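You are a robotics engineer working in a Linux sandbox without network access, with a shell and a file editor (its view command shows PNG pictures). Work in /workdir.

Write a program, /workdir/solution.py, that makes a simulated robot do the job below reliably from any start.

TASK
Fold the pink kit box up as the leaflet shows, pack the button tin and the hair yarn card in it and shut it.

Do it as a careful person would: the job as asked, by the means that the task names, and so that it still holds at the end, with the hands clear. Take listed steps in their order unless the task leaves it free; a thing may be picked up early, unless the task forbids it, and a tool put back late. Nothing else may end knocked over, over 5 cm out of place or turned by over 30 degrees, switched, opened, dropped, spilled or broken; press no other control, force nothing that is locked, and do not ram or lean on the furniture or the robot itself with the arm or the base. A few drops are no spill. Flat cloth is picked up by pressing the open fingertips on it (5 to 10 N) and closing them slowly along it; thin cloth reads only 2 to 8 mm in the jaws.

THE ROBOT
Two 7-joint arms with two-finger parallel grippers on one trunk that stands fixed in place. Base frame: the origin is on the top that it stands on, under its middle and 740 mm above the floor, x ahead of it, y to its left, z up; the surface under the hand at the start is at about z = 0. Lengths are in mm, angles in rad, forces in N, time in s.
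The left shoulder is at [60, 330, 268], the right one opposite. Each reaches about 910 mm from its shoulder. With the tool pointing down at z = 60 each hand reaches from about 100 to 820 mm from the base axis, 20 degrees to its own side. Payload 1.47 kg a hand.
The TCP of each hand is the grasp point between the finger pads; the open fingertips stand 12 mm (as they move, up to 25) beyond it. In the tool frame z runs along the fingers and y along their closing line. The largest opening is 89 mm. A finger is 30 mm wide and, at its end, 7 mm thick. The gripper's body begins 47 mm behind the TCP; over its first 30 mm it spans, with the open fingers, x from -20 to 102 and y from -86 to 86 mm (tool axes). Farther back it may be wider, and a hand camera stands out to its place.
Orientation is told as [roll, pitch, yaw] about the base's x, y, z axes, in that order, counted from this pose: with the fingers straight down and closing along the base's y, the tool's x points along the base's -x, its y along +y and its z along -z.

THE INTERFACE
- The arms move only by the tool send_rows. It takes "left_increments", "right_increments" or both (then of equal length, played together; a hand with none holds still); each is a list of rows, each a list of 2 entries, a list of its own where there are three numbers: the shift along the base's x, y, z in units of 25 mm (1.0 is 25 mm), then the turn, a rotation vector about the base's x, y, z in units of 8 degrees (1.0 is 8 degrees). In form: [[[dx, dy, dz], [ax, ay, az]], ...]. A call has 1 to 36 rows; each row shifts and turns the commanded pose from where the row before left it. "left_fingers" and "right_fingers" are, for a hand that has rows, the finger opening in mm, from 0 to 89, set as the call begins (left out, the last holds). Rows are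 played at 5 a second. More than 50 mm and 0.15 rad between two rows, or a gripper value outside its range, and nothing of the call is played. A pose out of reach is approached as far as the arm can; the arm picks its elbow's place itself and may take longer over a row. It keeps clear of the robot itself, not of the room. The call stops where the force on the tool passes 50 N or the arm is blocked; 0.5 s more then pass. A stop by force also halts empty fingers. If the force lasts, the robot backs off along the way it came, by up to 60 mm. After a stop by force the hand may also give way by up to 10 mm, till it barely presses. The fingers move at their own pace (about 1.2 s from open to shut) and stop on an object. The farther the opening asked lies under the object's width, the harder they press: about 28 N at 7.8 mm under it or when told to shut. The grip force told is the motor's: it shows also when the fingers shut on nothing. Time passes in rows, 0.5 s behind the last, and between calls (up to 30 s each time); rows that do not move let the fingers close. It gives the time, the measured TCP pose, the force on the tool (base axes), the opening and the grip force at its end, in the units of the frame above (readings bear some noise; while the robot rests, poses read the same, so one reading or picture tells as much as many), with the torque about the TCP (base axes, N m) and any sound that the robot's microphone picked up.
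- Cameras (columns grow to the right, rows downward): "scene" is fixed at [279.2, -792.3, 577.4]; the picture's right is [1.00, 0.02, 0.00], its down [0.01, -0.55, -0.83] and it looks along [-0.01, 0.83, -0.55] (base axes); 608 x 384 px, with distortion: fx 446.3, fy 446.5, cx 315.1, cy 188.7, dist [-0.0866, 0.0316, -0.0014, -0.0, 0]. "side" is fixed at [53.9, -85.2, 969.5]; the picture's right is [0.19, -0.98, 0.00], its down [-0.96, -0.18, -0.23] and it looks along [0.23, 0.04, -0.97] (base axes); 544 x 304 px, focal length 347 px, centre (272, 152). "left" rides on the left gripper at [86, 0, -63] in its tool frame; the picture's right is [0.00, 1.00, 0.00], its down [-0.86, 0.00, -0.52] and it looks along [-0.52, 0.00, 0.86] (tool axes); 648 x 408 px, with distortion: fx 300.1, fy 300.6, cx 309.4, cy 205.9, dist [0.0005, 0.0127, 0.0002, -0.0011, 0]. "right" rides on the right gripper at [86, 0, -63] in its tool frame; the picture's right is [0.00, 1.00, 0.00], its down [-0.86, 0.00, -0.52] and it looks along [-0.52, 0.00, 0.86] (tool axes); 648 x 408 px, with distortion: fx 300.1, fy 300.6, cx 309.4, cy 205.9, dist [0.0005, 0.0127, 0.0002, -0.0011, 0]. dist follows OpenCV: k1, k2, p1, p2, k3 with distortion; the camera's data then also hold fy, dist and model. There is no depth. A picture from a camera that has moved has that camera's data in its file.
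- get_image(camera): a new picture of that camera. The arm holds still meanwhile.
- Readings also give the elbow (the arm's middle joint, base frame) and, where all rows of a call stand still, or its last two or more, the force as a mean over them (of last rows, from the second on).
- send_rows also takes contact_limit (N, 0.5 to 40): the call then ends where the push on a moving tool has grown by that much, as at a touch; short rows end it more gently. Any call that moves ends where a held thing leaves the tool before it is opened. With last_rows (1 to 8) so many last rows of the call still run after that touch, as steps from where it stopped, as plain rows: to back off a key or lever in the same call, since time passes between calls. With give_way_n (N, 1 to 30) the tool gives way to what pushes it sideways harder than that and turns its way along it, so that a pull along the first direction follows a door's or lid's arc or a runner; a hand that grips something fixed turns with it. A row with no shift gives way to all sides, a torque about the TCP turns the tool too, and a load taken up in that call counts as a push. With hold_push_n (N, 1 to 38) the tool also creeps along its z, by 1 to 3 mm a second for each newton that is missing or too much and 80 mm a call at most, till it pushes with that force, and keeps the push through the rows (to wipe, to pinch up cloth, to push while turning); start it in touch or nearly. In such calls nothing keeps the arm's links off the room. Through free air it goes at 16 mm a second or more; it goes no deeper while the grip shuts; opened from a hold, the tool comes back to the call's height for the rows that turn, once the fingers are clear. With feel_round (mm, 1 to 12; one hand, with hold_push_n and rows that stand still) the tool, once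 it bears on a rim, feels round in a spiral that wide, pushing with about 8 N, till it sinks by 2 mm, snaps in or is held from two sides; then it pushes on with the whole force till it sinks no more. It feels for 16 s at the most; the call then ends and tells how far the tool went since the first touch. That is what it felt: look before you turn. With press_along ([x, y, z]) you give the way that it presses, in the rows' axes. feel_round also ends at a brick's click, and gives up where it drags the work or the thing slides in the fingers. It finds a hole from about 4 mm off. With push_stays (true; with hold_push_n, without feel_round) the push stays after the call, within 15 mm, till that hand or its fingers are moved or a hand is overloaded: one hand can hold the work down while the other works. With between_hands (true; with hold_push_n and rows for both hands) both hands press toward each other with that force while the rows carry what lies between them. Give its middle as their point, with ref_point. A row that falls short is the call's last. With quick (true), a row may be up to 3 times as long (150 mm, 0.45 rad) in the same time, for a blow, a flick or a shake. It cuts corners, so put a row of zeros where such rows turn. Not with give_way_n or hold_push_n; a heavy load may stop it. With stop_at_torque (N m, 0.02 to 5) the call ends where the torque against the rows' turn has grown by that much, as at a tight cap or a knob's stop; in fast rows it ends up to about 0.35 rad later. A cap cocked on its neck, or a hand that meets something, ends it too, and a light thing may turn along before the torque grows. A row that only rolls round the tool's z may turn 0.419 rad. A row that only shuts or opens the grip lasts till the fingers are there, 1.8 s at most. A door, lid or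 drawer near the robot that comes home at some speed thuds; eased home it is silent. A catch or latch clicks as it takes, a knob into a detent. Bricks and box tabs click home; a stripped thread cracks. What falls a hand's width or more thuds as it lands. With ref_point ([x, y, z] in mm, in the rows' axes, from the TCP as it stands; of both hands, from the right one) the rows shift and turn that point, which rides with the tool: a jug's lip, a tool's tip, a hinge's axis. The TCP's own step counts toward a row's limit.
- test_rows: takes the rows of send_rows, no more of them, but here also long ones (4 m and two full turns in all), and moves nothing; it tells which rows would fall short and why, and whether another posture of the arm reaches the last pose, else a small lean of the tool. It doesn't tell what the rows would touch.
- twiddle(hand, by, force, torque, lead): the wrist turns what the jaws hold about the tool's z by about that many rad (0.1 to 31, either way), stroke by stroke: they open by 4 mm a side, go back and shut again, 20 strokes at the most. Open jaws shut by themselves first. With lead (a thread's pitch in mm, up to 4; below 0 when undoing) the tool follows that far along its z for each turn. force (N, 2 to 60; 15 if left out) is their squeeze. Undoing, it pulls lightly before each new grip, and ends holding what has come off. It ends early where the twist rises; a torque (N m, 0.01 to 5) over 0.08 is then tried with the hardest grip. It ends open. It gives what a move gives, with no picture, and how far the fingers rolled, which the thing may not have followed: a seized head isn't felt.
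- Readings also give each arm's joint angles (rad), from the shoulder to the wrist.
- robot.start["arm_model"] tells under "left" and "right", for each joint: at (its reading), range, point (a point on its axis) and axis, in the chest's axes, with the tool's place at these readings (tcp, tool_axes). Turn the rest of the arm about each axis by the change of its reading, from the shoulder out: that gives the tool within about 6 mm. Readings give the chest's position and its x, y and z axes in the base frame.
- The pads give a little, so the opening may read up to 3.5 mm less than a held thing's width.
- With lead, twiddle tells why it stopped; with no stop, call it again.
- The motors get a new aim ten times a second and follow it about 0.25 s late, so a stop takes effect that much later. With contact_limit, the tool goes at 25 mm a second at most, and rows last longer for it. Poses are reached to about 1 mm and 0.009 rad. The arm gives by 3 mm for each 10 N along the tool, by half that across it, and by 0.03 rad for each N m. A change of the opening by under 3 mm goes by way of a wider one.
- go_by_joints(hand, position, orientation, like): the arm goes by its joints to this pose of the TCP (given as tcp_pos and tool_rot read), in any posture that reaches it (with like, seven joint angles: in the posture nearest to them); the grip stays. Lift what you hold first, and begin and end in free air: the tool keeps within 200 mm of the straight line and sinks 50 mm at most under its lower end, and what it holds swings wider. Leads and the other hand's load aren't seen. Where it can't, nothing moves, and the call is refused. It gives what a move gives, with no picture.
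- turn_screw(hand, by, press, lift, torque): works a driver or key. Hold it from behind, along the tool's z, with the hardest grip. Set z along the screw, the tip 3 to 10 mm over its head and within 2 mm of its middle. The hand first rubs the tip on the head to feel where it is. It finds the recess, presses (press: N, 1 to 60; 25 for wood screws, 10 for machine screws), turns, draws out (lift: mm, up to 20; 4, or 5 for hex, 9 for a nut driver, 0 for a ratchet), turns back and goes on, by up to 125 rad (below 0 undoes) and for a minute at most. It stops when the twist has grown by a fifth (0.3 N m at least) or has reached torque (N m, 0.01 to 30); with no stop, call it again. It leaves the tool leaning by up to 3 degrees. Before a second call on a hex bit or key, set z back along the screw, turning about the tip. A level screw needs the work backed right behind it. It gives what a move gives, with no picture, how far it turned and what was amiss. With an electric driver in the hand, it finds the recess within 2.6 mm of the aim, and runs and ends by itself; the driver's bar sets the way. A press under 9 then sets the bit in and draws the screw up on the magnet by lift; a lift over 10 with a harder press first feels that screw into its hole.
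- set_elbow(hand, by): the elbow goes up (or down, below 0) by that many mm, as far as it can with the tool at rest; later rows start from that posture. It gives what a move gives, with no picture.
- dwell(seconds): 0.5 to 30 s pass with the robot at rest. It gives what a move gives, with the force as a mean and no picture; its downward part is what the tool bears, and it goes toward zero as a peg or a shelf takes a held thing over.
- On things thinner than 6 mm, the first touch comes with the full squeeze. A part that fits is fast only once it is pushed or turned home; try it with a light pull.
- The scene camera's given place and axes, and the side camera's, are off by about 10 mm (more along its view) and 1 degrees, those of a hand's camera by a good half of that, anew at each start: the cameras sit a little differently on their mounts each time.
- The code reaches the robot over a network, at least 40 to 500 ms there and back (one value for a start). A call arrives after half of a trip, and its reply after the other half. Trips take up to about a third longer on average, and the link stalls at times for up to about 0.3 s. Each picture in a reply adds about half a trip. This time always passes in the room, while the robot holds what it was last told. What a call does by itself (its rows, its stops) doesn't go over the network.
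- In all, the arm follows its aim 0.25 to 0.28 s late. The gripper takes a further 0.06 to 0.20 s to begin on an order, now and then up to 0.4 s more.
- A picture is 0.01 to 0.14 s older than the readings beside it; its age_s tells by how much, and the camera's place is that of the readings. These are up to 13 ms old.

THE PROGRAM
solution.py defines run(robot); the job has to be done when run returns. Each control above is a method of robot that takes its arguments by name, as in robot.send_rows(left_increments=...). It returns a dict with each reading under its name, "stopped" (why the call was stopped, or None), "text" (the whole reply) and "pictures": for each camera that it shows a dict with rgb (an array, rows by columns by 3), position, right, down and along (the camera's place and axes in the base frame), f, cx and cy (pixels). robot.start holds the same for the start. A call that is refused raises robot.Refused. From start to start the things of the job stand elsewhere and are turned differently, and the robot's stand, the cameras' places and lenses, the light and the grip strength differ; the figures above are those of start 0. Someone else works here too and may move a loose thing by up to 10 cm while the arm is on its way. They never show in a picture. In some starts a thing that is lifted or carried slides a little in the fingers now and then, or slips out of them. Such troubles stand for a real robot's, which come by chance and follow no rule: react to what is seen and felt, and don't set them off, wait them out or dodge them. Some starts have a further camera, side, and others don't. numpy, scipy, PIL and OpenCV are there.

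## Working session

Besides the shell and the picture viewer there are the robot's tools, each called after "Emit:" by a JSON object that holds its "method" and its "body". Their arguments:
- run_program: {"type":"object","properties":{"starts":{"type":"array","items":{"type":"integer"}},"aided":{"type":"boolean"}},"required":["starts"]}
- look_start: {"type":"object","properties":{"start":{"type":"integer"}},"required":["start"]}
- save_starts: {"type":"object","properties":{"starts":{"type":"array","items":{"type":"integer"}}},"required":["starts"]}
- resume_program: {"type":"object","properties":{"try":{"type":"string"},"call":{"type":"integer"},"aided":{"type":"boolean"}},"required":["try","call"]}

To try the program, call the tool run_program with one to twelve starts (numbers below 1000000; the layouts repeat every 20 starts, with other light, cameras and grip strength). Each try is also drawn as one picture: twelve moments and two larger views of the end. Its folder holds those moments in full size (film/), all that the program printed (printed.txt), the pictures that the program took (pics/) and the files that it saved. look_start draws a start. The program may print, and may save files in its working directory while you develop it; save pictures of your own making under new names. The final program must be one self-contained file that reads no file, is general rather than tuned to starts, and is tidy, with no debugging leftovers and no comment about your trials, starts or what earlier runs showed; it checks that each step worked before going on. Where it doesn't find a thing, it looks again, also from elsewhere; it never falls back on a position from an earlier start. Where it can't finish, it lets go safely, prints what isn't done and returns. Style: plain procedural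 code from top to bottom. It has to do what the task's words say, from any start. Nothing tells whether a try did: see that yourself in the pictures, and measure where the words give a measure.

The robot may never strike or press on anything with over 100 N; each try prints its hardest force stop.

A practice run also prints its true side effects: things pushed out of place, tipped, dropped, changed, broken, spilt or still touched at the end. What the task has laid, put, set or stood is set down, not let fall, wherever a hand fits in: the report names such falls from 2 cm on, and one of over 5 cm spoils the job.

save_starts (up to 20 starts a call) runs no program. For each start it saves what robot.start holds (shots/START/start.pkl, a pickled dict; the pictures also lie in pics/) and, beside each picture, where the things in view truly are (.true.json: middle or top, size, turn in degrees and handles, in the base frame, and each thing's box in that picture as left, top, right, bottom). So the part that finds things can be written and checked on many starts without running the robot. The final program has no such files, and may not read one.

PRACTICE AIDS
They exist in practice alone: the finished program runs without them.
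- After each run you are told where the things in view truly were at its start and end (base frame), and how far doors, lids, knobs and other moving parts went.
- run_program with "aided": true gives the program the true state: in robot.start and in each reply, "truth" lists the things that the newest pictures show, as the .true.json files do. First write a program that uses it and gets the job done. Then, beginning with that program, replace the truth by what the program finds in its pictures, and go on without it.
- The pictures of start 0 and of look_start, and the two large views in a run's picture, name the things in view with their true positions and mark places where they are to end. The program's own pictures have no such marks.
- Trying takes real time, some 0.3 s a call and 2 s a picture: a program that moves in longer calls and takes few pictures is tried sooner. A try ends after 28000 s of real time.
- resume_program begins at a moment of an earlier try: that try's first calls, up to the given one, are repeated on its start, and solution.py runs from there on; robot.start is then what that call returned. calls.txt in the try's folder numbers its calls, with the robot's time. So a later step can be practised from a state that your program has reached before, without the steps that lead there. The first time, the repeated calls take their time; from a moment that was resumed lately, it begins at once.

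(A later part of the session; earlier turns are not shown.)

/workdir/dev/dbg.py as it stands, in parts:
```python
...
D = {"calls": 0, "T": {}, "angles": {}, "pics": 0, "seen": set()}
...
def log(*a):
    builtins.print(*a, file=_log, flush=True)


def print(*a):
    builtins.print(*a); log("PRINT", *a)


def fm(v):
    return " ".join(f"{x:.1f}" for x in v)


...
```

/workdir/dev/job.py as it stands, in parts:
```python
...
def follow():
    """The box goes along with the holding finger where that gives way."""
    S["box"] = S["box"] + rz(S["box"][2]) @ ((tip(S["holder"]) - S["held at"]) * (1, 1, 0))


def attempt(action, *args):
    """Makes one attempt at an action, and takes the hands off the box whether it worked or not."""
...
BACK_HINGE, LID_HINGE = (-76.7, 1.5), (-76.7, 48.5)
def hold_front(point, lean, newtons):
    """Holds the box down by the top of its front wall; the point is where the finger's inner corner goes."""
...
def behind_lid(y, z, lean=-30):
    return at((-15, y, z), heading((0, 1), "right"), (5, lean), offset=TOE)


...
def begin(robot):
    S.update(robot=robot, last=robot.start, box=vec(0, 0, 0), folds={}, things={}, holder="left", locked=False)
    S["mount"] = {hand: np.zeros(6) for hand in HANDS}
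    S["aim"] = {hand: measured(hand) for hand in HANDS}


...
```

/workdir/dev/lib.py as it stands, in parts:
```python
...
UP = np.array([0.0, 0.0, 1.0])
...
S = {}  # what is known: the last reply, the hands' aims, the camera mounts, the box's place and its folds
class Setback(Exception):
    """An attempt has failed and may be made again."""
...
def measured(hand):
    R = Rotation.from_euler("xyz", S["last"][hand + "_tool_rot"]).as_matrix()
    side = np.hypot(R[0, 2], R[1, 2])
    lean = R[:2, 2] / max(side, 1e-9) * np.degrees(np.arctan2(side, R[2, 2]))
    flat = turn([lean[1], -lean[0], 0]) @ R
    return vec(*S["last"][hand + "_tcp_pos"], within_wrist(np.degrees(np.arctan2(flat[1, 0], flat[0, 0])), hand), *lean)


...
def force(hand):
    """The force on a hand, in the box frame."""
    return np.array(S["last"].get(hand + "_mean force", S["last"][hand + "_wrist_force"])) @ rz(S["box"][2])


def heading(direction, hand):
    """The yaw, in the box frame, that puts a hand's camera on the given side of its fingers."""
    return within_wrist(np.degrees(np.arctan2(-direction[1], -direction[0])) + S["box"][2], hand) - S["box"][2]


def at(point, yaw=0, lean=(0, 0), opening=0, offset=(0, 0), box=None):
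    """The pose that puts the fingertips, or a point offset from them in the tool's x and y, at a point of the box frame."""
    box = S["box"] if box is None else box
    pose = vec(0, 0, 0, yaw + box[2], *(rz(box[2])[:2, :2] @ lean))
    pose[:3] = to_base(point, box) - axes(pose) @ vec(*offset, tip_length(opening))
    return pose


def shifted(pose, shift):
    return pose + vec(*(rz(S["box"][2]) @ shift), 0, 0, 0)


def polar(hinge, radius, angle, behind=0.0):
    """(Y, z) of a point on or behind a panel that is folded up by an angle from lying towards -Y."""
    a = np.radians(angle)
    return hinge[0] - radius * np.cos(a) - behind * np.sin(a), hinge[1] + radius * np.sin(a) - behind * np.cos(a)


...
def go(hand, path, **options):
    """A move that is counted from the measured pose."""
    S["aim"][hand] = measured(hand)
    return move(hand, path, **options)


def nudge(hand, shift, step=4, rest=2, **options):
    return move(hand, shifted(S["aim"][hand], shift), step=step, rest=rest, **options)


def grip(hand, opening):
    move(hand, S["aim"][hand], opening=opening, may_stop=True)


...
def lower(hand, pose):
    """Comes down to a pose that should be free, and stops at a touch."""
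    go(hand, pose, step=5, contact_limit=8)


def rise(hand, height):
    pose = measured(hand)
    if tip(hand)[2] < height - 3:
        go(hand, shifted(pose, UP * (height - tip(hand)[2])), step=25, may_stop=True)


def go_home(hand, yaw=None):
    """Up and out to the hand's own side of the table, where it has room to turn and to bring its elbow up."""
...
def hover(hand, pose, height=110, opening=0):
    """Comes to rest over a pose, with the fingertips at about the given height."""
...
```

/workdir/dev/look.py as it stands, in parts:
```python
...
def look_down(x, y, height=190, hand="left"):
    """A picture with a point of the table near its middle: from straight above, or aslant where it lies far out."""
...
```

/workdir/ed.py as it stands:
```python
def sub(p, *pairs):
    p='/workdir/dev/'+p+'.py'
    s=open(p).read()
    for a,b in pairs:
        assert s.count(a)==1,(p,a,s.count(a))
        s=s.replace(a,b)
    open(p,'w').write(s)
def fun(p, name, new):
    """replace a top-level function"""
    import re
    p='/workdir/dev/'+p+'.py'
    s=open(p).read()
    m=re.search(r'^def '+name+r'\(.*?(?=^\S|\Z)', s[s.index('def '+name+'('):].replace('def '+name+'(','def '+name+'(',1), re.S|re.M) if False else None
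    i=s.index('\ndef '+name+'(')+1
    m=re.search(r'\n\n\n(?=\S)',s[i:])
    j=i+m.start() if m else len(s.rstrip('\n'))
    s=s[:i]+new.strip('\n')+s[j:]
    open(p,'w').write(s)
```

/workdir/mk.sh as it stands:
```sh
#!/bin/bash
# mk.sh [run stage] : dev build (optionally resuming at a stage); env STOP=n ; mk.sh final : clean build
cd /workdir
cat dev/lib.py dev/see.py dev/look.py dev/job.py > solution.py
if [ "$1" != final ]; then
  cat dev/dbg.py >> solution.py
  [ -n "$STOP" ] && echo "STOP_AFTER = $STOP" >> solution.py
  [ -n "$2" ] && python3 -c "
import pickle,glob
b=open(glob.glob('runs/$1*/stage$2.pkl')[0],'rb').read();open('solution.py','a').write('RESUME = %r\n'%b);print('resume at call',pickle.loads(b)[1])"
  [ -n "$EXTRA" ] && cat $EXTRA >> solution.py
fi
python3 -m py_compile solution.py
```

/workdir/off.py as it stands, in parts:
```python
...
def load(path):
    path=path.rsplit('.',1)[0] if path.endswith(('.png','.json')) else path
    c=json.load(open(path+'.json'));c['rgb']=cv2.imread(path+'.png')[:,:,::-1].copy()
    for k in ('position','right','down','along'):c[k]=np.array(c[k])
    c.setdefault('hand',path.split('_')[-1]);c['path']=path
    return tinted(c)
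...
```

```bash
cd /workdir; cut -c1-170 runs/044*/log.txt | sed 's/POSTURE.*z[0-9]*//' | grep -vE "bear_down|press/"
```

```text
[1]    wt=80.7 iw=98.3 fw=89.5 ffe=89.6 nfe=89.6 flap=88.0 fs=90.2 ns=90.2 fbe=85.7 nbe=86.7 nw=86.4
TRUTH 295.2 -100.8 19.7 wt=80.7 iw=98.3 fw=89.5 ffe=89.6 nfe=89.6 flap=88.0 fs=90.2 ns=90.2 fbe=85.7 nbe=86.7 lid=0.0 nw=86.4
[2] hold_front/go_home | r 93.9 -349.6 240.4 F -0.2 -0.6 -1.1 j 0.7 -0.1 -0.8   bw=35.1
[3] hold_front/go_home | r 93.6 -349.6 240.2 F -1.0 0.4 -0.4 j -0.1 -0.1 -0.1   
[4] hover/go_home | l 289.5 259.7 242.7 F 0.5 -0.4 -0.1 w45.7 g0.0 j -1.3 -0.7 1.2   fw=86.6
[5] hover/go_home | l 289.1 259.6 242.0 F 0.1 -0.1 0.2 w45.1 g0.1 j -0.3 -0.2 0.4   
[6] hold_front/hover | l 32.2 80.7 134.0 F -0.0 -0.6 -0.5 j 0.0 0.0 0.7   
TRUTH 299.0 -111.3 19.7 wt=80.7 iw=98.3 fw=89.5 ffe=89.6 nfe=89.6 flap=88.0 fs=90.2 ns=90.2 fbe=85.7 nbe=86.7 lid=0.0 nw=86.4 bw=35.1 fwg=86.6
[7] hold_front/hover | l 32.9 80.7 88.7 F 0.5 -0.0 -0.7 j 0.0 0.2 0.7   
[8] hold_front/lower | l 33.1 81.3 59.0 F -0.3 -0.1 0.5   
[15] hover/go_home | r 92.1 -338.4 240.8 F -0.0 -0.4 0.7 j -0.1 -0.1 -0.1   
[16] set_wings/hover | r 1.1 -164.3 169.0 F -0.0 0.5 -0.1 j 0.6 -0.6 -0.4   
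[17] set_wings/lower | r -1.7 -164.6 95.5 F -0.2 -0.6 0.2   
[18] set_wings | r 55.4 -164.1 94.1 F 0.2 0.2 -0.1   
[19] set_wings | r 56.1 -163.3 95.3 F 0.1 -0.3 -0.0   
[20] set_wings | r 56.5 -164.4 94.0 F 0.0 -0.1 -0.1   fw=85.2
[21] set_wings | r 58.1 -164.5 95.0 F 0.3 0.1 -0.1   fw=82.3
[22] set_wings | r 1.0 -164.1 93.5 F 0.5 -0.1 1.0   
[23] set_wings | r -54.9 -164.7 94.4 F -0.1 -0.1 0.3    
[24] set_wings | r -56.3 -162.4 94.4 F -0.0 -0.2 -0.1    
[25] set_wings | r -57.3 -164.8 94.5 F 0.0 -0.3 0.1    
[26] set_wings | r -58.0 -164.2 94.5 F -0.2 0.1 -0.1    
[27] set_wings | r -58.6 -164.3 95.2 F -0.0 0.4 -0.1    nw=83.4
[28] set_wings | r -60.2 -164.1 94.0 F 0.3 -0.0 0.1    nw=80.9
[29] set_wings | r 0.9 -164.3 95.3 F -0.4 0.4 -1.3   
[30] set_wings/rise | r -1.3 -163.6 170.0 F -0.4 -0.3 -0.1   
[31] go_home | r 93.7 -340.2 241.7 F -1.0 1.1 0.9 j 0.8 -0.2 -0.9   
[32] go_home | r 93.3 -339.8 241.4 F -0.1 -0.7 0.2 j -0.1 -0.1 -0.0   
[33] rise | l 31.6 80.8 83.6 F 0.2 -0.5 -1.1   fw=89.5
TRUTH 299.5 -112.4 19.3 wt=80.7 iw=98.3 fw=89.5 ffe=89.6 nfe=89.6 flap=88.0 fs=90.2 ns=90.2 fbe=85.6 nbe=86.7 lid=-0.1 nw=80.9 bw=34.6 fwg=82.3
[34] hold_front/hover | l 25.1 82.4 131.8 F -0.0 0.3 0.2 j 0.1 -0.2 0.7   
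TRUTH 299.5 -112.4 19.3 wt=80.7 iw=98.3 fw=89.5 ffe=89.6 nfe=89.6 flap=88.0 fs=90.2 ns=90.2 fbe=85.6 nbe=86.7 lid=-0.1 nw=80.9 bw=34.6 fwg=82.3
[35] hold_front/hover | l 22.8 81.5 88.3 F -0.0 -0.1 -0.2 j 0.1 -0.1 0.7   
[36] hold_front/lower | l 25.2 79.7 55.6 F 0.1 0.3 -0.2    
[44] push_lid_down/go_home | r 93.7 -337.8 240.2 F 0.2 -0.2 0.0 j -0.2 -0.1 -0.0   
[45] push_lid_down | r -14.4 -238.0 57.3 F -1.0 0.2 -0.1   
[46] push_lid_down | r -15.6 -73.0 153.3 F -0.2 -0.8 0.3   lid=9.1 bw=90.5
[47] push_lid_down | r -15.8 -56.7 149.3 F 0.6 -0.9 0.2   lid=17.2
[48] push_lid_down | r -14.8 -35.0 140.8 F 0.4 -1.0 0.3   lid=29.4 nbe=90.0
[49] push_lid_down | r -15.5 -18.2 130.2 F 0.2 -1.0 0.5   lid=39.8
[50] push_lid_down | r -13.4 -11.4 126.7 F -10.6 -16.0 26.0   lid=42.1 nw=76.9 fw=78.1 fs=88.8 nbe=99.5
PRINT Setback: the lid does not go down
[51] go_home | r 93.9 -332.6 231.5 F 0.0 -0.2 1.0 j -0.2 -0.1 0.1   ns=88.9 nbe=86.8 bw=46.3
[52] rise | l 24.9 79.7 83.7 F -0.3 0.1 1.3   fw=89.5
TRUTH 304.2 -121.9 19.0 wt=80.5 iw=98.5 fw=89.5 ffe=89.6 nfe=89.6 flap=87.9 fs=88.9 ns=88.9 fbe=85.5 nbe=86.8 lid=42.1 nw=76.9 bw=46.2 fwg=77.8
[53]    
TRUTH 304.2 -121.9 19.0 wt=80.5 iw=98.5 fw=89.5 ffe=89.6 nfe=89.6 flap=87.9 fs=88.9 ns=88.9 fbe=85.5 nbe=86.8 lid=42.1 nw=76.9 bw=46.2 fwg=77.8
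[54]    
TRUTH 304.2 -121.9 19.0 wt=80.5 iw=98.5 fw=89.5 ffe=89.6 nfe=89.6 flap=87.9 fs=88.9 ns=88.9 fbe=85.5 nbe=86.8 lid=42.1 nw=76.9 bw=46.2 fwg=77.8
```

```bash
cd /workdir; cat > /tmp/x.py <<'E'
def truth():
    S["box"] = D["box"].copy(); S["folds"].update(D["exact"])
    log("TRUTH", fm(S["box"]), " ".join(f"{n}={D['exact'].get(n)}" for n in ("far side","near side","far wing","near wing","flap","back wall","lid")))
def confirm(hand): truth()
def set_flap(target, sides):
    hold_front((33, 66, 62), (30, 10), 15)
    yaw = heading((-1, 0), "right"); bw = S["folds"]["back wall"]
    hover("right", at((0, -20, 30), yaw), 120); lower("right", at((0, -20, 30), yaw))
    for sx, name in ((1, "far side"), (-1, "near side")):
        for x in np.arange(59, 68, 1.0):
            go("right", at((sx * x, -20, 30), yaw), step=10, rest=2)
            if D["exact"][name] < sides + 0.3: break
        go("right", at((0, -20, 30), yaw), step=12)
    rise("right", 170)
    yaw = heading((1, 0), "right")
    def pose(opening, r=16):
        return at((-15, *polar(polar(BACK_HINGE, 190.5, bw), r, bw + target)), yaw, (-5, bw + target - 90), opening)
    hover("right", pose(40, 60), 200, 40); go("right", pose(40, 60), step=15); go("right", pose(40), step=8, rest=1)
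    grip("right", 0); grip("right", 40); go("right", pose(40, 70), step=10); truth()
def run(robot):
    begin(robot); S["locked"] = True
    S["last"] = S["robot"].dwell(seconds=0.5); truth()
    attempt(set_flap, 84, 88); truth()
    attempt(push_lid_down); truth()
    for _ in range(2):
        S["last"] = S["robot"].dwell(seconds=15); truth()
E
EXTRA=/tmp/x.py ./mk.sh
```

```text
(no output)
```

Emit:
{"method": "resume_program", "body": {"try": "036_start7", "call": 358, "aided": true}}

```text
start 7: the program ran to its end; ended at 920 s after 80 calls; force stops 0; side effects: none; picture: runs/045_start7/film.png
truly, at the start (base frame, mm): pink kit box middle [283.0, -113.0, 2.0], turned 166.0 degrees; button tin middle [521.0, 6.0, 10.0], turned 100.0 degrees; pink kit box inside top [283.0, -114.0, 3.0], turned 166.0 degrees; hair yarn card middle [473.0, -210.0, 10.0], turned -64.0 degrees; kit box leaflet middle [678.0, -223.0, 133.0], turned -99.0 degrees; pink kit box inner wall middle [322.0, 36.0, 2.0], turned to 0.0 degrees (shut 90.0, open 0.0); pink kit box wall top middle [315.0, 11.0, 2.0], turned to -0.0 degrees (shut 90.0, open 0.0); pink kit box left lid wing middle [321.0, -327.0, 2.0], turned to 0.0 degrees (shut 90.0, open 0.0); pink kit box left front ear middle [406.0, -38.0, 2.0], turned to -0.0 degrees (shut 90.0, open 0.0); thumb nut middle [440.0, 184.0, 8.0], turned -99.0 degrees; pink kit box front wall middle [308.0, -15.0, 2.0], turned to -0.0 degrees (shut 90.0, open 0.0); thread guide ring middle [315.0, 189.0, 6.0], turned -99.0 degrees; pink kit box left back ear middle [355.0, -234.0, 2.0], turned to 0.0 degrees (shut 90.0, open 0.0); thick mast rod middle [445.0, 275.0, 54.0], turned -99.0 degrees; spool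 pin middle [390.0, 283.0, 40.0], turned -99.0 degrees; white mast rod middle [499.0, 266.0, 53.0], turned -99.0 degrees
truly, at the end (base frame, mm): pink kit box middle [296.0, -116.0, 2.0], turned -163.0 degrees; button tin middle [521.0, 6.0, 10.0], turned 100.0 degrees; pink kit box inside top [297.0, -118.0, 3.0], turned -163.0 degrees; hair yarn card middle [473.0, -210.0, 10.0], turned -64.0 degrees; pink kit box wall top middle [275.0, -46.0, 49.0], turned to 80.5 degrees (shut 90.0, open 0.0); pink kit box left front ear middle [320.0, -32.0, 25.0], turned to 89.6 degrees (shut 90.0, open 0.0); pink kit box front wall middle [274.0, -43.0, 25.0], turned to 89.5 degrees (shut 90.0, open 0.0); pink kit box inner wall middle [276.0, -49.0, 26.0], turned to 98.5 degrees (shut 90.0, open 0.0); thread guide ring middle [315.0, 189.0, 6.0], turned -99.0 degrees; pink kit box left side middle [369.0, -94.0, 25.0], turned to 89.4 degrees (shut 90.0, open 0.0); pink kit box lid flap middle [309.0, -159.0, 170.0], turned to 88.1 degrees (shut 90.0, open 0.0); thumb nut middle [440.0, 184.0, 8.0], turned -99.0 degrees; pink kit box right side middle [223.0, -138.0, 25.0], turned to 89.4 degrees (shut 90.0, open 0.0); pink kit box left lid wing middle [385.0, -158.0, 105.0], turned to 86.8 degrees (shut 90.0, open 0.0); pink kit box lid middle [321.0, -197.0, 107.0], turned to 55.2 degrees (shut 90.0, open 0.0); pink kit box left back ear middle [366.0, -173.0, 25.0], turned to 86.7 degrees (shut 90.0, open 0.0)
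truly, parts that move: pink kit box inner wall turns from 90 (shut) to 0 (open) degrees: 0 at the start, 0 to 98.5 on the way, 98.5 at the end; pink kit box wall top turns from 90 (shut) to 0 (open) degrees: -0 at the start, -0 to 80.7 on the way, 80.5 at the end; pink kit box left lid wing turns from 90 (shut) to 0 (open) degrees: 0 at the start, 0 to 87.7 on the way, 86.8 at the end; pink kit box left front ear turns from 90 (shut) to 0 (open) degrees: -0 at the start, -0 to 90.5 on the way, 89.6 at the end; pink kit box front wall turns from 90 (shut) to 0 (open) degrees: -0 at the start, -0 to 90.5 on the way, 89.5 at the end; pink kit box left back ear turns from 90 (shut) to 0 (open) degrees: 0 at the start, 0 to 86.7 on the way, 86.7 at the end; pink kit box lid flap turns from 90 (shut) to 0 (open) degrees: 88 at the start, 85.1 to 100.1 on the way, 88.1 at the end; pink kit box left side turns from 90 (shut) to 0 (open) degrees: 90.2 at the start, 88.8 to 90.2 on the way, 89.4 at the end
```

```bash
cd /workdir; cut -c1-150 runs/045*/log.txt | sed 's/POSTURE.*z[0-9]*//' | grep -vE "bear_down|press/|go_home|hold_front" | tail -n +3 | grep -E "=|PRINT|NEAR|lean"
```

```text
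TRUTH 299.0 -111.3 19.7 far side=90.2 near side=90.2 far wing=86.6 near wing=86.4 flap=88.0 back wall=35.1 lid=0.0
[21] set_flap | r 62.6 -19.7 30.4 F -2.4 0.7 -0.5   fs=89.4
[27] set_flap | r 2.2 -21.1 29.9 F 0.6 -0.8 1.5   ffe=90.3
[28] set_flap | r -57.3 -19.2 30.6 F 5.4 2.4 -0.2    ns=88.8
[30] set_flap | r -60.0 -19.2 30.7 F 6.8 3.7 0.0    ffe=89.6
[31] set_flap | r -60.7 -19.4 31.0 F 8.1 4.0 0.6    fw=89.7
[37] set_flap | r -5.2 -24.3 26.1 F 0.3 0.1 -0.9   bw=34.2
[43] set_flap/grip | r -15.7 -226.8 125.9 F -0.4 -2.3 1.6 w3.5 g24.6    flap=85.8
[44] set_flap/grip | r -15.8 -226.6 126.6 F 0.2 -0.1 -0.1 w40.2 g0.1    flap=85.1
TRUTH 296.1 -115.9 17.3 far side=88.8 near side=88.7 far wing=86.5 near wing=86.3 flap=85.1 back wall=34.8 lid=-0.2
TRUTH 296.5 -116.2 17.2 far side=88.8 near side=88.7 far wing=86.5 near wing=86.3 flap=85.1 back wall=34.3 lid=-0.2
TRUTH 296.5 -116.2 17.2 far side=88.8 near side=88.7 far wing=86.5 near wing=86.3 flap=85.1 back wall=34.3 lid=-0.2
[58] push_lid_down | r -18.1 -73.3 151.0 F 0.7 -0.7 0.1   lid=8.6 bw=90.5 nbe=90.0
[59] push_lid_down | r -14.8 -57.4 150.8 F 0.3 -1.0 -0.1   lid=15.8
[60] push_lid_down | r -15.5 -34.1 140.6 F -0.2 -1.1 0.2   lid=29.8
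[61] push_lid_down | r -14.3 -19.1 129.5 F 0.1 -0.6 0.3   lid=39.7
[62] push_lid_down | r -15.1 -5.2 116.7 F 0.7 -0.2 0.7   lid=49.6
[63] push_lid_down | r -15.1 3.2 106.2 F 0.5 -0.7 0.9   lid=56.5
[64] push_lid_down | r -15.0 9.3 96.1 F 0.8 -0.4 0.6   lid=62.9
[65] push_lid_down | r -14.7 13.4 88.6 F 0.5 -1.7 1.4   lid=67.2 flap=90.0
[66] push_lid_down | r -15.7 15.3 81.9 F 0.0 -0.6 2.0   lid=70.8 flap=98.5 ffe=89.7
[67] push_lid_down | r -15.5 16.6 77.6 F 0.3 -0.5 0.5   lid=73.4 flap=100.1
[68] push_lid_down | r -15.4 18.3 71.2 F -0.0 -0.7 1.1   lid=77.4 flap=99.2 nw=87.2
[69] push_lid_down | r -15.4 19.3 68.4 F -0.2 -0.6 1.3   lid=79.2 fw=87.3
[70] push_lid_down | l 42.7 151.6 91.9 F 0.4 -0.2 0.3   flap=96.7 fw=89.5
[71] push_lid_down | r -14.5 21.1 61.8 F -0.1 -0.1 1.1   lid=82.8 flap=95.3
[72] push_lid_down | r -15.8 20.9 57.0 F -0.4 0.1 0.3   lid=85.8 flap=93.6
[73] push_lid_down | r -15.2 20.7 53.6 F 0.5 -0.5 0.8   lid=87.7 flap=92.3
[74] push_lid_down | r -15.1 21.8 50.1 F 0.3 -0.3 0.9   lid=89.5 flap=90.8
[75] push_lid_down | r -14.2 21.4 48.5 F -0.1 0.3 1.5   lid=90.8 flap=89.5
[76] push_lid_down | r -14.7 20.9 46.2 F 0.3 0.4 3.4   lid=92.3 flap=88.5
[77] rise | r -16.5 20.6 89.5 F 0.3 0.0 -0.2   lid=76.0 bw=85.3 nbe=89.2
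TRUTH 303.2 -139.5 16.8 far side=89.4 near side=89.4 far wing=86.8 near wing=87.4 flap=88.1 back wall=85.3 lid=55.2
TRUTH 303.2 -139.5 16.8 far side=89.4 near side=89.4 far wing=86.8 near wing=87.4 flap=88.1 back wall=85.3 lid=55.2
TRUTH 303.2 -139.5 16.8 far side=89.4 near side=89.4 far wing=86.8 near wing=87.4 flap=88.1 back wall=85.3 lid=55.2
```

```bash
cd /workdir; tail -12 dev/m6.py; tail -4 runs/036_start7/calls.txt; sed -n '/shut 108/,/shut 158/p' runs/036_start7/log.txt | cut -c1-170 | grep -E "TRUTH"; ls runs/036_start7/film | tail -4; ls shots/0/pics; python3 - <<'E'
import json
for t in json.load(open('/workdir/shots/0/pics/000_scene.true.json')) if True else []:
    if 'pink' in t['name']: print({k:v for k,v in t.items() if k not in ('box','centre','yaw','tilt')})
E
```

```text
        lean = min(-30 + (a - 108) * 0.4, 0)
        follow()
        go(right=pose(*polar(hinge, r, a, 1.5), lean), step=8, rest=2)
        say(f"shut {a}"); truth()
    picture("left"); picture("right")
    print("corner", fm(tip("left", (-15, 0))))
    go(left=[shifted(measured("left"), (0, 3, 6)), shifted(measured("left"), (20, 60, 40))], step=10); truth()
    for a in (176, 178, 180, 181, 182):
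        go(right=pose(*polar(hinge, 113, a, 1.5), 0), step=5, rest=2); say(f"shut {a}", ["right"]); truth()
    nudge("right", (0, 0, 10)); say("off"); truth()
    nudge("right", (0, 0, 50), step=10); say("off"); truth()
    S["robot"].dwell(seconds=10); truth("side", "scene", "left", "right")
391 790.3 s get_image
392 790.9 s get_image
393 791.6 s get_image
394 792.3 s get_image
   TRUTH lid=17.1
   TRUTH lid=30.2
   TRUTH lid=39.2
   TRUTH llw=87.8 lid=50.1 rlw=87.8
   TRUTH lid=56.7
   TRUTH lid=62.6
08_773s.png
09_791s.png
10_791s.png
11_793s.png
000_left.json
000_left.png
000_left.true.json
000_right.json
000_right.png
000_right.true.json
000_scene.json
000_scene.png
000_scene.true.json
000_side.json
000_side.png
000_side.true.jsonTraceback (most recent call last):
  File "<stdin>", line 3, in <module>
TypeError: string indices must be integers, not 'str'
```

```bash
cd /workdir; python3 - <<'E'
exec(open('/workdir/ed.py').read())
fun('job','push_lid_down','''
def push_lid_down():
    """Swings the lid over; its flap slides down the leaning finger on the front wall and into the box."""
    def on_lid(wall, lid, behind=1.5):
        lean = np.interp(wall + lid, (108, 169, 178), (-30, -14, 0))
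        return behind_lid(*polar(polar(BACK_HINGE, 47, wall), 113, wall + lid, behind), lean)

    hold_front((25, 67, 62), (15, 22), 15)
    go_home("right", behind_lid(0, 0)[3])
    wall, lid = S["folds"]["back wall"], S["folds"].get("lid", 0)
    start = on_lid(wall, lid, 30)
    go("right", [behind_lid(-270, 200, -20), behind_lid(-270, start[2] - 20), start], opening=0, step=20)
    go("right", [on_lid(angle, lid) for angle in np.linspace(wall, 90, 5)], step=12, rest=2)
    for angle in (8, 20, 32, 39, 43, 47, 52, 58, 64, 68, 71, 74, 77, 79, 83, 86, 88, 90, 91, 92):
        if angle == 83:
            go("left", [shifted(measured("left"), (0, 3, 6)), shifted(measured("left"), (20, 70, 50))], step=10)
        elif angle < 83:
            follow()
        if angle > lid:
            go("right", on_lid(90, angle), step=8, rest=2)
        if np.linalg.norm(force("right")) > 9:
            raise Setback("the lid does not go down")
    nudge("right", 12 * UP, step=RELEASE)
    S["folds"].update({"back wall": 89, "lid": 91, "flap": 89})
''')
E
cat > /tmp/x.py <<'E'
def truth():
    S["last"] = S["robot"].dwell(seconds=0.5)
    for c in ("side",): S["robot"].robot.get_image(camera="left")
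    S["box"] = D["box"].copy(); S["folds"].update(D["exact"])
    log("TRUTH", fm(S["box"]), " ".join(f"{n}={D['exact'].get(n)}" for n in ("far side","near side","far wing","near wing","flap","back wall","lid")))
def confirm(hand): truth()
def run(robot):
    global RELEASE
    begin(robot); S["locked"] = True
    truth()
    for RELEASE in (25, 1):
        attempt(push_lid_down); look_down(300,-110,230); truth()
        if D["exact"]["lid"] > 85: break
    for _ in range(2):
        S["last"] = S["robot"].dwell(seconds=10); truth()
E
EXTRA=/tmp/x.py ./mk.sh
```

```text
(no output)
```

Emit:
{"method": "resume_program", "body": {"try": "036_start7", "call": 358, "aided": true}}

```text
start 7: the program ran to its end; ended at 849 s after 54 calls; force stops 0; side effects: none; picture: runs/046_start7/film.png
truly, at the start (base frame, mm): pink kit box middle [283.0, -113.0, 2.0], turned 166.0 degrees; button tin middle [521.0, 6.0, 10.0], turned 100.0 degrees; pink kit box inside top [283.0, -114.0, 3.0], turned 166.0 degrees; hair yarn card middle [473.0, -210.0, 10.0], turned -64.0 degrees; kit box leaflet middle [678.0, -223.0, 133.0], turned -99.0 degrees; pink kit box inner wall middle [322.0, 36.0, 2.0], turned to 0.0 degrees (shut 90.0, open 0.0); pink kit box wall top middle [315.0, 11.0, 2.0], turned to -0.0 degrees (shut 90.0, open 0.0); pink kit box left lid wing middle [321.0, -327.0, 2.0], turned to 0.0 degrees (shut 90.0, open 0.0); pink kit box left front ear middle [406.0, -38.0, 2.0], turned to -0.0 degrees (shut 90.0, open 0.0); thumb nut middle [440.0, 184.0, 8.0], turned -99.0 degrees; pink kit box front wall middle [308.0, -15.0, 2.0], turned to -0.0 degrees (shut 90.0, open 0.0); thread guide ring middle [315.0, 189.0, 6.0], turned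 -99.0 degrees; pink kit box left back ear middle [355.0, -234.0, 2.0], turned to 0.0 degrees (shut 90.0, open 0.0); thick mast rod middle [445.0, 275.0, 54.0], turned -99.0 degrees; spool pin middle [390.0, 283.0, 40.0], turned -99.0 degrees; white mast rod middle [499.0, 266.0, 53.0], turned -99.0 degrees
truly, at the end (base frame, mm): pink kit box middle [298.0, -111.0, 2.0], turned -161.0 degrees; button tin middle [521.0, 6.0, 10.0], turned 100.0 degrees; pink kit box inside top [299.0, -113.0, 3.0], turned -161.0 degrees; hair yarn card middle [473.0, -210.0, 10.0], turned -64.0 degrees; pink kit box left lid wing middle [368.0, -91.0, 33.0], turned to 87.8 degrees (shut 90.0, open 0.0); pink kit box lid middle [301.0, -118.0, 51.0], turned to 91.0 degrees (shut 90.0, open 0.0); pink kit box left side middle [370.0, -86.0, 25.0], turned to 90.2 degrees (shut 90.0, open 0.0); pink kit box wall top middle [274.0, -42.0, 49.0], turned to 80.5 degrees (shut 90.0, open 0.0); pink kit box back wall middle [324.0, -185.0, 25.0], turned to 87.1 degrees (shut 90.0, open 0.0); pink kit box lid flap middle [277.0, -50.0, 34.0], turned to 88.3 degrees (shut 90.0, open 0.0); pink kit box inner wall middle [275.0, -45.0, 26.0], turned to 98.5 degrees (shut 90.0, open 0.0); pink kit box front wall middle [273.0, -39.0, 25.0], turned to 89.5 degrees (shut 90.0, open 0.0); pink kit box right back ear middle [275.0, -197.0, 25.0], turned to 89.4 degrees (shut 90.0, open 0.0); pink kit box right lid wing middle [231.0, -139.0, 33.0], turned to 87.8 degrees (shut 90.0, open 0.0); pink kit box right side middle [226.0, -136.0, 25.0], turned to 90.1 degrees (shut 90.0, open 0.0); kit box leaflet middle [678.0, -223.0, 133.0], turned -99.0 degrees
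truly, parts that move: pink kit box inner wall turns from 90 (shut) to 0 (open) degrees: 0 at the start, 0 to 98.5 on the way, 98.5 at the end; pink kit box wall top turns from 90 (shut) to 0 (open) degrees: -0 at the start, -0 to 80.7 on the way, 80.5 at the end; pink kit box left lid wing turns from 90 (shut) to 0 (open) degrees: 0 at the start, 0 to 88 on the way, 87.8 at the end; pink kit box left front ear turns from 90 (shut) to 0 (open) degrees: -0 at the start, -0 to 89.6 on the way, 89.6 at the end; pink kit box front wall turns from 90 (shut) to 0 (open) degrees: -0 at the start, -0 to 90.5 on the way, 89.5 at the end; pink kit box left back ear turns from 90 (shut) to 0 (open) degrees: 0 at the start, 0 to 90 on the way, 89.4 at the end; pink kit box lid flap turns from 90 (shut) to 0 (open) degrees: 88 at the start, 88 to 101.8 on the way, 88.3 at the end; pink kit box left side turns from 90 (shut) to 0 (open) degrees: 90.2 at the start, 90.2 to 90.2 on the way, 90.2 at the end
```

```bash
cd /workdir; cut -c1-150 runs/046*/log.txt | sed 's/POSTURE.*z[0-9]*//' | grep -vE "bear_down|press/|hold_front" | tail -n +3 | grep -E "=|PRINT|NEAR|lean"
```

```text
TRUTH 299.0 -111.3 19.7 far side=90.2 near side=90.2 far wing=86.6 near wing=86.4 flap=88.0 back wall=35.1 lid=0.0
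[16] push_lid_down | r -14.8 -91.0 154.0 F 0.3 -0.3 -0.1   lid=6.3 bw=85.6 nbe=89.3 fbe=89.3
[17] push_lid_down | r -14.7 -75.3 152.6 F 0.4 -0.6 0.3   lid=7.6 bw=90.4
[18] push_lid_down | r -15.6 -53.3 148.3 F 0.2 -1.0 0.6   lid=18.6 nbe=90.0 fbe=90.0
[19] push_lid_down | r -15.8 -32.0 138.4 F 0.2 -0.9 0.3   lid=31.3
[20] push_lid_down | r -15.3 -19.7 130.9 F 0.4 -0.7 0.0   lid=38.8
[21] push_lid_down | r -14.9 -14.0 127.0 F 0.5 -0.9 0.5   lid=42.3
[22] push_lid_down | r -15.7 -9.6 121.1 F 0.4 -1.2 0.6   lid=46.3
[23] push_lid_down | r -15.0 -2.5 113.5 F -0.2 -0.4 0.8   lid=51.8 nw=88.0 fw=88.0
[24] push_lid_down | r -15.1 4.5 105.0 F 0.2 -0.7 0.5   lid=57.6
[25] push_lid_down | r -15.5 9.9 94.3 F 0.2 -0.1 1.0   lid=63.8
[26] push_lid_down | r -15.3 13.4 88.6 F 0.2 -1.4 1.7   lid=67.3 flap=92.8
[27] push_lid_down | r -14.9 15.4 82.3 F 0.2 -0.3 1.0   flap=101.2 lid=71.0
[28] push_lid_down | r -14.3 16.4 77.4 F 0.3 -0.2 0.9   lid=73.5
[29] push_lid_down | r -16.4 18.8 71.3 F 0.9 -0.5 1.6   lid=77.5
[30] push_lid_down | r -14.8 19.1 67.8 F 0.0 -0.6 1.6   lid=79.8
[31] push_lid_down | l 44.7 149.8 92.0 F 1.0 -0.2 -0.9   flap=96.4 fw=89.5
[32] push_lid_down | r -15.0 21.2 62.0 F -0.2 -0.1 0.5   lid=82.9 flap=95.3
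[33] push_lid_down | r -15.2 21.1 58.0 F 0.1 -0.1 0.4   lid=85.2 flap=94.0
[34] push_lid_down | r -15.4 20.7 53.6 F 0.5 -0.5 0.7   lid=88.1 flap=91.9
[35] push_lid_down | r -15.4 20.5 49.5 F 0.5 -0.2 0.6   lid=90.4 flap=89.9
[37] push_lid_down | r -16.1 21.0 46.2 F 0.6 0.3 3.0   lid=92.7 flap=88.5
[38] push_lid_down/nudge | r -15.9 21.6 56.5 F -0.2 -0.2 -0.1   lid=91.0 bw=87.1
TRUTH 298.2 -111.2 19.2 far side=90.2 near side=90.1 far wing=87.8 near wing=87.8 flap=88.3 back wall=87.1 lid=91.0
TRUTH 298.2 -111.2 19.2 far side=90.2 near side=90.1 far wing=87.8 near wing=87.8 flap=88.3 back wall=87.1 lid=91.0
TRUTH 298.2 -111.2 19.2 far side=90.2 near side=90.1 far wing=87.8 near wing=87.8 flap=88.3 back wall=87.1 lid=91.0
```

```bash
cd /workdir; ls; wc -l dev/*.py; cat mk.sh
```

```text
__pycache__
dev
ed.py
last.sh
layouts.py
mk.sh
montage.py
off.py
old
pics
rect.py
runs
shots
solution.py
start0
v
   17 dev/c1.py
  207 dev/dbg.py
   29 dev/e1.py
   38 dev/e2.py
   23 dev/e3.py
   23 dev/e4.py
   32 dev/e5.py
   27 dev/e6.py
   20 dev/e7.py
   28 dev/e8.py
  213 dev/fold.py
  556 dev/job.py
  202 dev/lib.py
  110 dev/look.py
   34 dev/m1.py
    9 dev/m2.py
    9 dev/m3.py
   28 dev/m4.py
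   24 dev/m5.py
   41 dev/m6.py
  228 dev/see.py
 1898 total
#!/bin/bash
# mk.sh [run stage] : dev build (optionally resuming at a stage); env STOP=n ; mk.sh final : clean build
cd /workdir
cat dev/lib.py dev/see.py dev/look.py dev/job.py > solution.py
if [ "$1" != final ]; then
  cat dev/dbg.py >> solution.py
  [ -n "$STOP" ] && echo "STOP_AFTER = $STOP" >> solution.py
  [ -n "$2" ] && python3 -c "
import pickle,glob
b=open(glob.glob('runs/$1*/stage$2.pkl')[0],'rb').read();open('solution.py','a').write('RESUME = %r\n'%b);print('resume at call',pickle.loads(b)[1])"
  [ -n "$EXTRA" ] && cat $EXTRA >> solution.py
fi
python3 -m py_compile solution.py
```

```bash
cd /workdir; cat dev/lib.py
```

```text
"""Folds the pink kit box from its flat blank, packs the button tin and the hair yarn card, and shuts the lid.

Lengths are in mm and angles in degrees. The box frame has its origin under the middle of the base panel, +Y towards
the front wall, -Y towards the lid and +X towards the far side. A place of the box is (x, y, yaw) in the base frame.
A pose of a hand is (x, y, z, yaw, lean towards x, lean towards y) in the base frame.
"""
import cv2
import numpy as np
from scipy.ndimage import map_coordinates
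from scipy.spatial.transform import Rotation

HANDS = ("left", "right")
DOWN = np.diag([-1.0, 1.0, -1.0])
UP = np.array([0.0, 0.0, 1.0])
ORIGIN = np.zeros(3)
MID_YAW = {"left": 145.0, "right": -145.0}
HOME = {"left": (480, 240, 265), "right": (500, -400, 265)}
EASY_JOINTS = {"left": (0.2, 0, 0, 2.1, 0, 1.1), "right": (-0.15, 0, 0, 2.1, 0, 1.1)}  # at home, with the elbow up
SHOULDER = {"left": (60, 330), "right": (60, -330)}
HEEL, TOE = (-15, 0), (15, 0)  # the ends of the fingertips' edge, away from the hand's camera and towards it

S = {}  # what is known: the last reply, the hands' aims, the camera mounts, the box's place and its folds


class Setback(Exception):
    """An attempt has failed and may be made again."""


class Stuck(Exception):
    """A step cannot be finished."""


# ---------------------------------------------------------------- Frames and readings

def vec(*values):
    return np.array(values, float)


def turn(rotvec):
    return Rotation.from_rotvec(np.radians(rotvec)).as_matrix()


def rz(angle):
    return turn([0, 0, angle])


def to_base(point, box=None):
    box = S["box"] if box is None else box
    return np.asarray(point, float) @ rz(box[2]).T + vec(box[0], box[1], 0)


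def to_box(point, box=None):
    box = S["box"] if box is None else box
    return (np.asarray(point, float) - vec(box[0], box[1], 0)) @ rz(box[2])


def axes(pose):
    return turn([-pose[5], pose[4], 0]) @ rz(pose[3]) @ DOWN


def within_wrist(yaw, hand):
    return (yaw - MID_YAW[hand] + 180) % 360 - 180 + MID_YAW[hand]


def measured(hand):
    R = Rotation.from_euler("xyz", S["last"][hand + "_tool_rot"]).as_matrix()
    side = np.hypot(R[0, 2], R[1, 2])
    lean = R[:2, 2] / max(side, 1e-9) * np.degrees(np.arctan2(side, R[2, 2]))
    flat = turn([lean[1], -lean[0], 0]) @ R
    return vec(*S["last"][hand + "_tcp_pos"], within_wrist(np.degrees(np.arctan2(flat[1, 0], flat[0, 0])), hand), *lean)


def other(hand):
    return HANDS[hand == "left"]


def width(hand):
    return S["last"][hand + "_grip_width"]


def tip_length(opening):
    """How far the fingertips stand beyond the TCP; they swing on links."""
    return np.sqrt(55.0 ** 2 - (opening / 2 - 9.0) ** 2) - 29.9


def tip(hand, offset=(0, 0)):
    """Where the fingertips are, in the box frame."""
    pose = measured(hand)
    return to_box(pose[:3] + axes(pose) @ vec(*offset, tip_length(width(hand))))


def force(hand):
    """The force on a hand, in the box frame."""
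    return np.array(S["last"].get(hand + "_mean force", S["last"][hand + "_wrist_force"])) @ rz(S["box"][2])


def heading(direction, hand):
    """The yaw, in the box frame, that puts a hand's camera on the given side of its fingers."""
    return within_wrist(np.degrees(np.arctan2(-direction[1], -direction[0])) + S["box"][2], hand) - S["box"][2]


def at(point, yaw=0, lean=(0, 0), opening=0, offset=(0, 0), box=None):
    """The pose that puts the fingertips, or a point offset from them in the tool's x and y, at a point of the box frame."""
    box = S["box"] if box is None else box
    pose = vec(0, 0, 0, yaw + box[2], *(rz(box[2])[:2, :2] @ lean))
    pose[:3] = to_base(point, box) - axes(pose) @ vec(*offset, tip_length(opening))
    return pose


def shifted(pose, shift):
    return pose + vec(*(rz(S["box"][2]) @ shift), 0, 0, 0)


def polar(hinge, radius, angle, behind=0.0):
    """(Y, z) of a point on or behind a panel that is folded up by an angle from lying towards -Y."""
    a = np.radians(angle)
    return hinge[0] - radius * np.cos(a) - behind * np.sin(a), hinge[1] + radius * np.sin(a) - behind * np.cos(a)


# ---------------------------------------------------------------- Moving

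def move(hand, path, step=40, swing=8, rest=0, opening=None, may_stop=False, **options):
    """Plays straight legs through the poses, on from the hand's last aim. Tells whether it came to the end."""
    poses = [S["aim"][hand]]
    for goal in path if isinstance(path, list) else [path]:
        leg = goal - poses[-1]
        rows = max(1, int(np.ceil(max(np.linalg.norm(leg[:3]) / step, (abs(leg[3]) + np.hypot(*leg[4:])) / swing))))
        poses += list(np.linspace(poses[-1], goal, rows + 1)[1:])
    poses += poses[-1:] * rest
    if opening is not None:
        options[hand + "_fingers"] = float(opening)
    for first in range(0, len(poses) - 1, 36):
        part = poses[first:first + 37]
        options[hand + "_increments"] = [
            [((b - a)[:3] / 25).tolist(), (np.degrees(Rotation.from_matrix(axes(b) @ axes(a).T).as_rotvec()) / 8).tolist()]
            for a, b in zip(part, part[1:])]
        reply = S["last"] = S["robot"].send_rows(**options)
        S["aim"][hand] = part[-1]
        if reply["stopped"] or "short by" in reply["text"]:
            S["aim"][hand] = measured(hand)
            if not may_stop:
                raise Setback(f"the {hand} hand was stopped: {reply['stopped'] or 'out of reach'}")
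            return False
    return True


def go(hand, path, **options):
    """A move that is counted from the measured pose."""
    S["aim"][hand] = measured(hand)
    return move(hand, path, **options)


def nudge(hand, shift, step=4, rest=2, **options):
    return move(hand, shifted(S["aim"][hand], shift), step=step, rest=rest, **options)


def grip(hand, opening):
    move(hand, S["aim"][hand], opening=opening, may_stop=True)


def press(hand, newtons):
    """Sinks in small steps till the fingertips bear on what is under them."""
    for _ in range(14):
        lack = newtons - force(hand)[2]
        if lack < 0.15 * newtons:
            return
        nudge(hand, -UP * np.clip(lack * 0.22, 0.8, 3.0))
    raise Setback("nothing is felt under the fingers")


def lower(hand, pose):
    """Comes down to a pose that should be free, and stops at a touch."""
    go(hand, pose, step=5, contact_limit=8)


def rise(hand, height):
    pose = measured(hand)
    if tip(hand)[2] < height - 3:
        go(hand, shifted(pose, UP * (height - tip(hand)[2])), step=25, may_stop=True)


def go_home(hand, yaw=None):
    """Up and out to the hand's own side of the table, where it has room to turn and to bring its elbow up."""
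    pose, way = measured(hand), np.sign(MID_YAW[hand])
    up = pose + vec(0, 0, max(0.0, 150 - pose[2]), 0, 0, 0)
    home, turned = (vec(*HOME[hand], way * np.clip(way * a, 35, 280), 0, 0) for a in (pose[3], pose[3] if yaw is None else yaw))
    if np.linalg.norm(turned - pose) > 12:
        go(hand, [up, home, turned], may_stop=True)
    joints = S["last"][hand + "_joint angles"]
    if abs(joints[2]) > 0.5:
        here = {"position": S["last"][hand + "_tcp_pos"], "orientation": S["last"][hand + "_tool_rot"]}
        S["last"] = S["robot"].go_by_joints(hand=hand, like=[*EASY_JOINTS[hand], joints[6]], **here)


def hover(hand, pose, height=110, opening=0):
    """Comes to rest over a pose, with the fingertips at about the given height."""
    if abs(pose[3] - measured(hand)[3]) > 65:
        go_home(hand, pose[3])
    start, over = measured(hand), pose.copy()
    over[2] = height + 24
    start[2] = max(start[2], over[2])
    go(hand, [start, over], rest=2, opening=opening)
```

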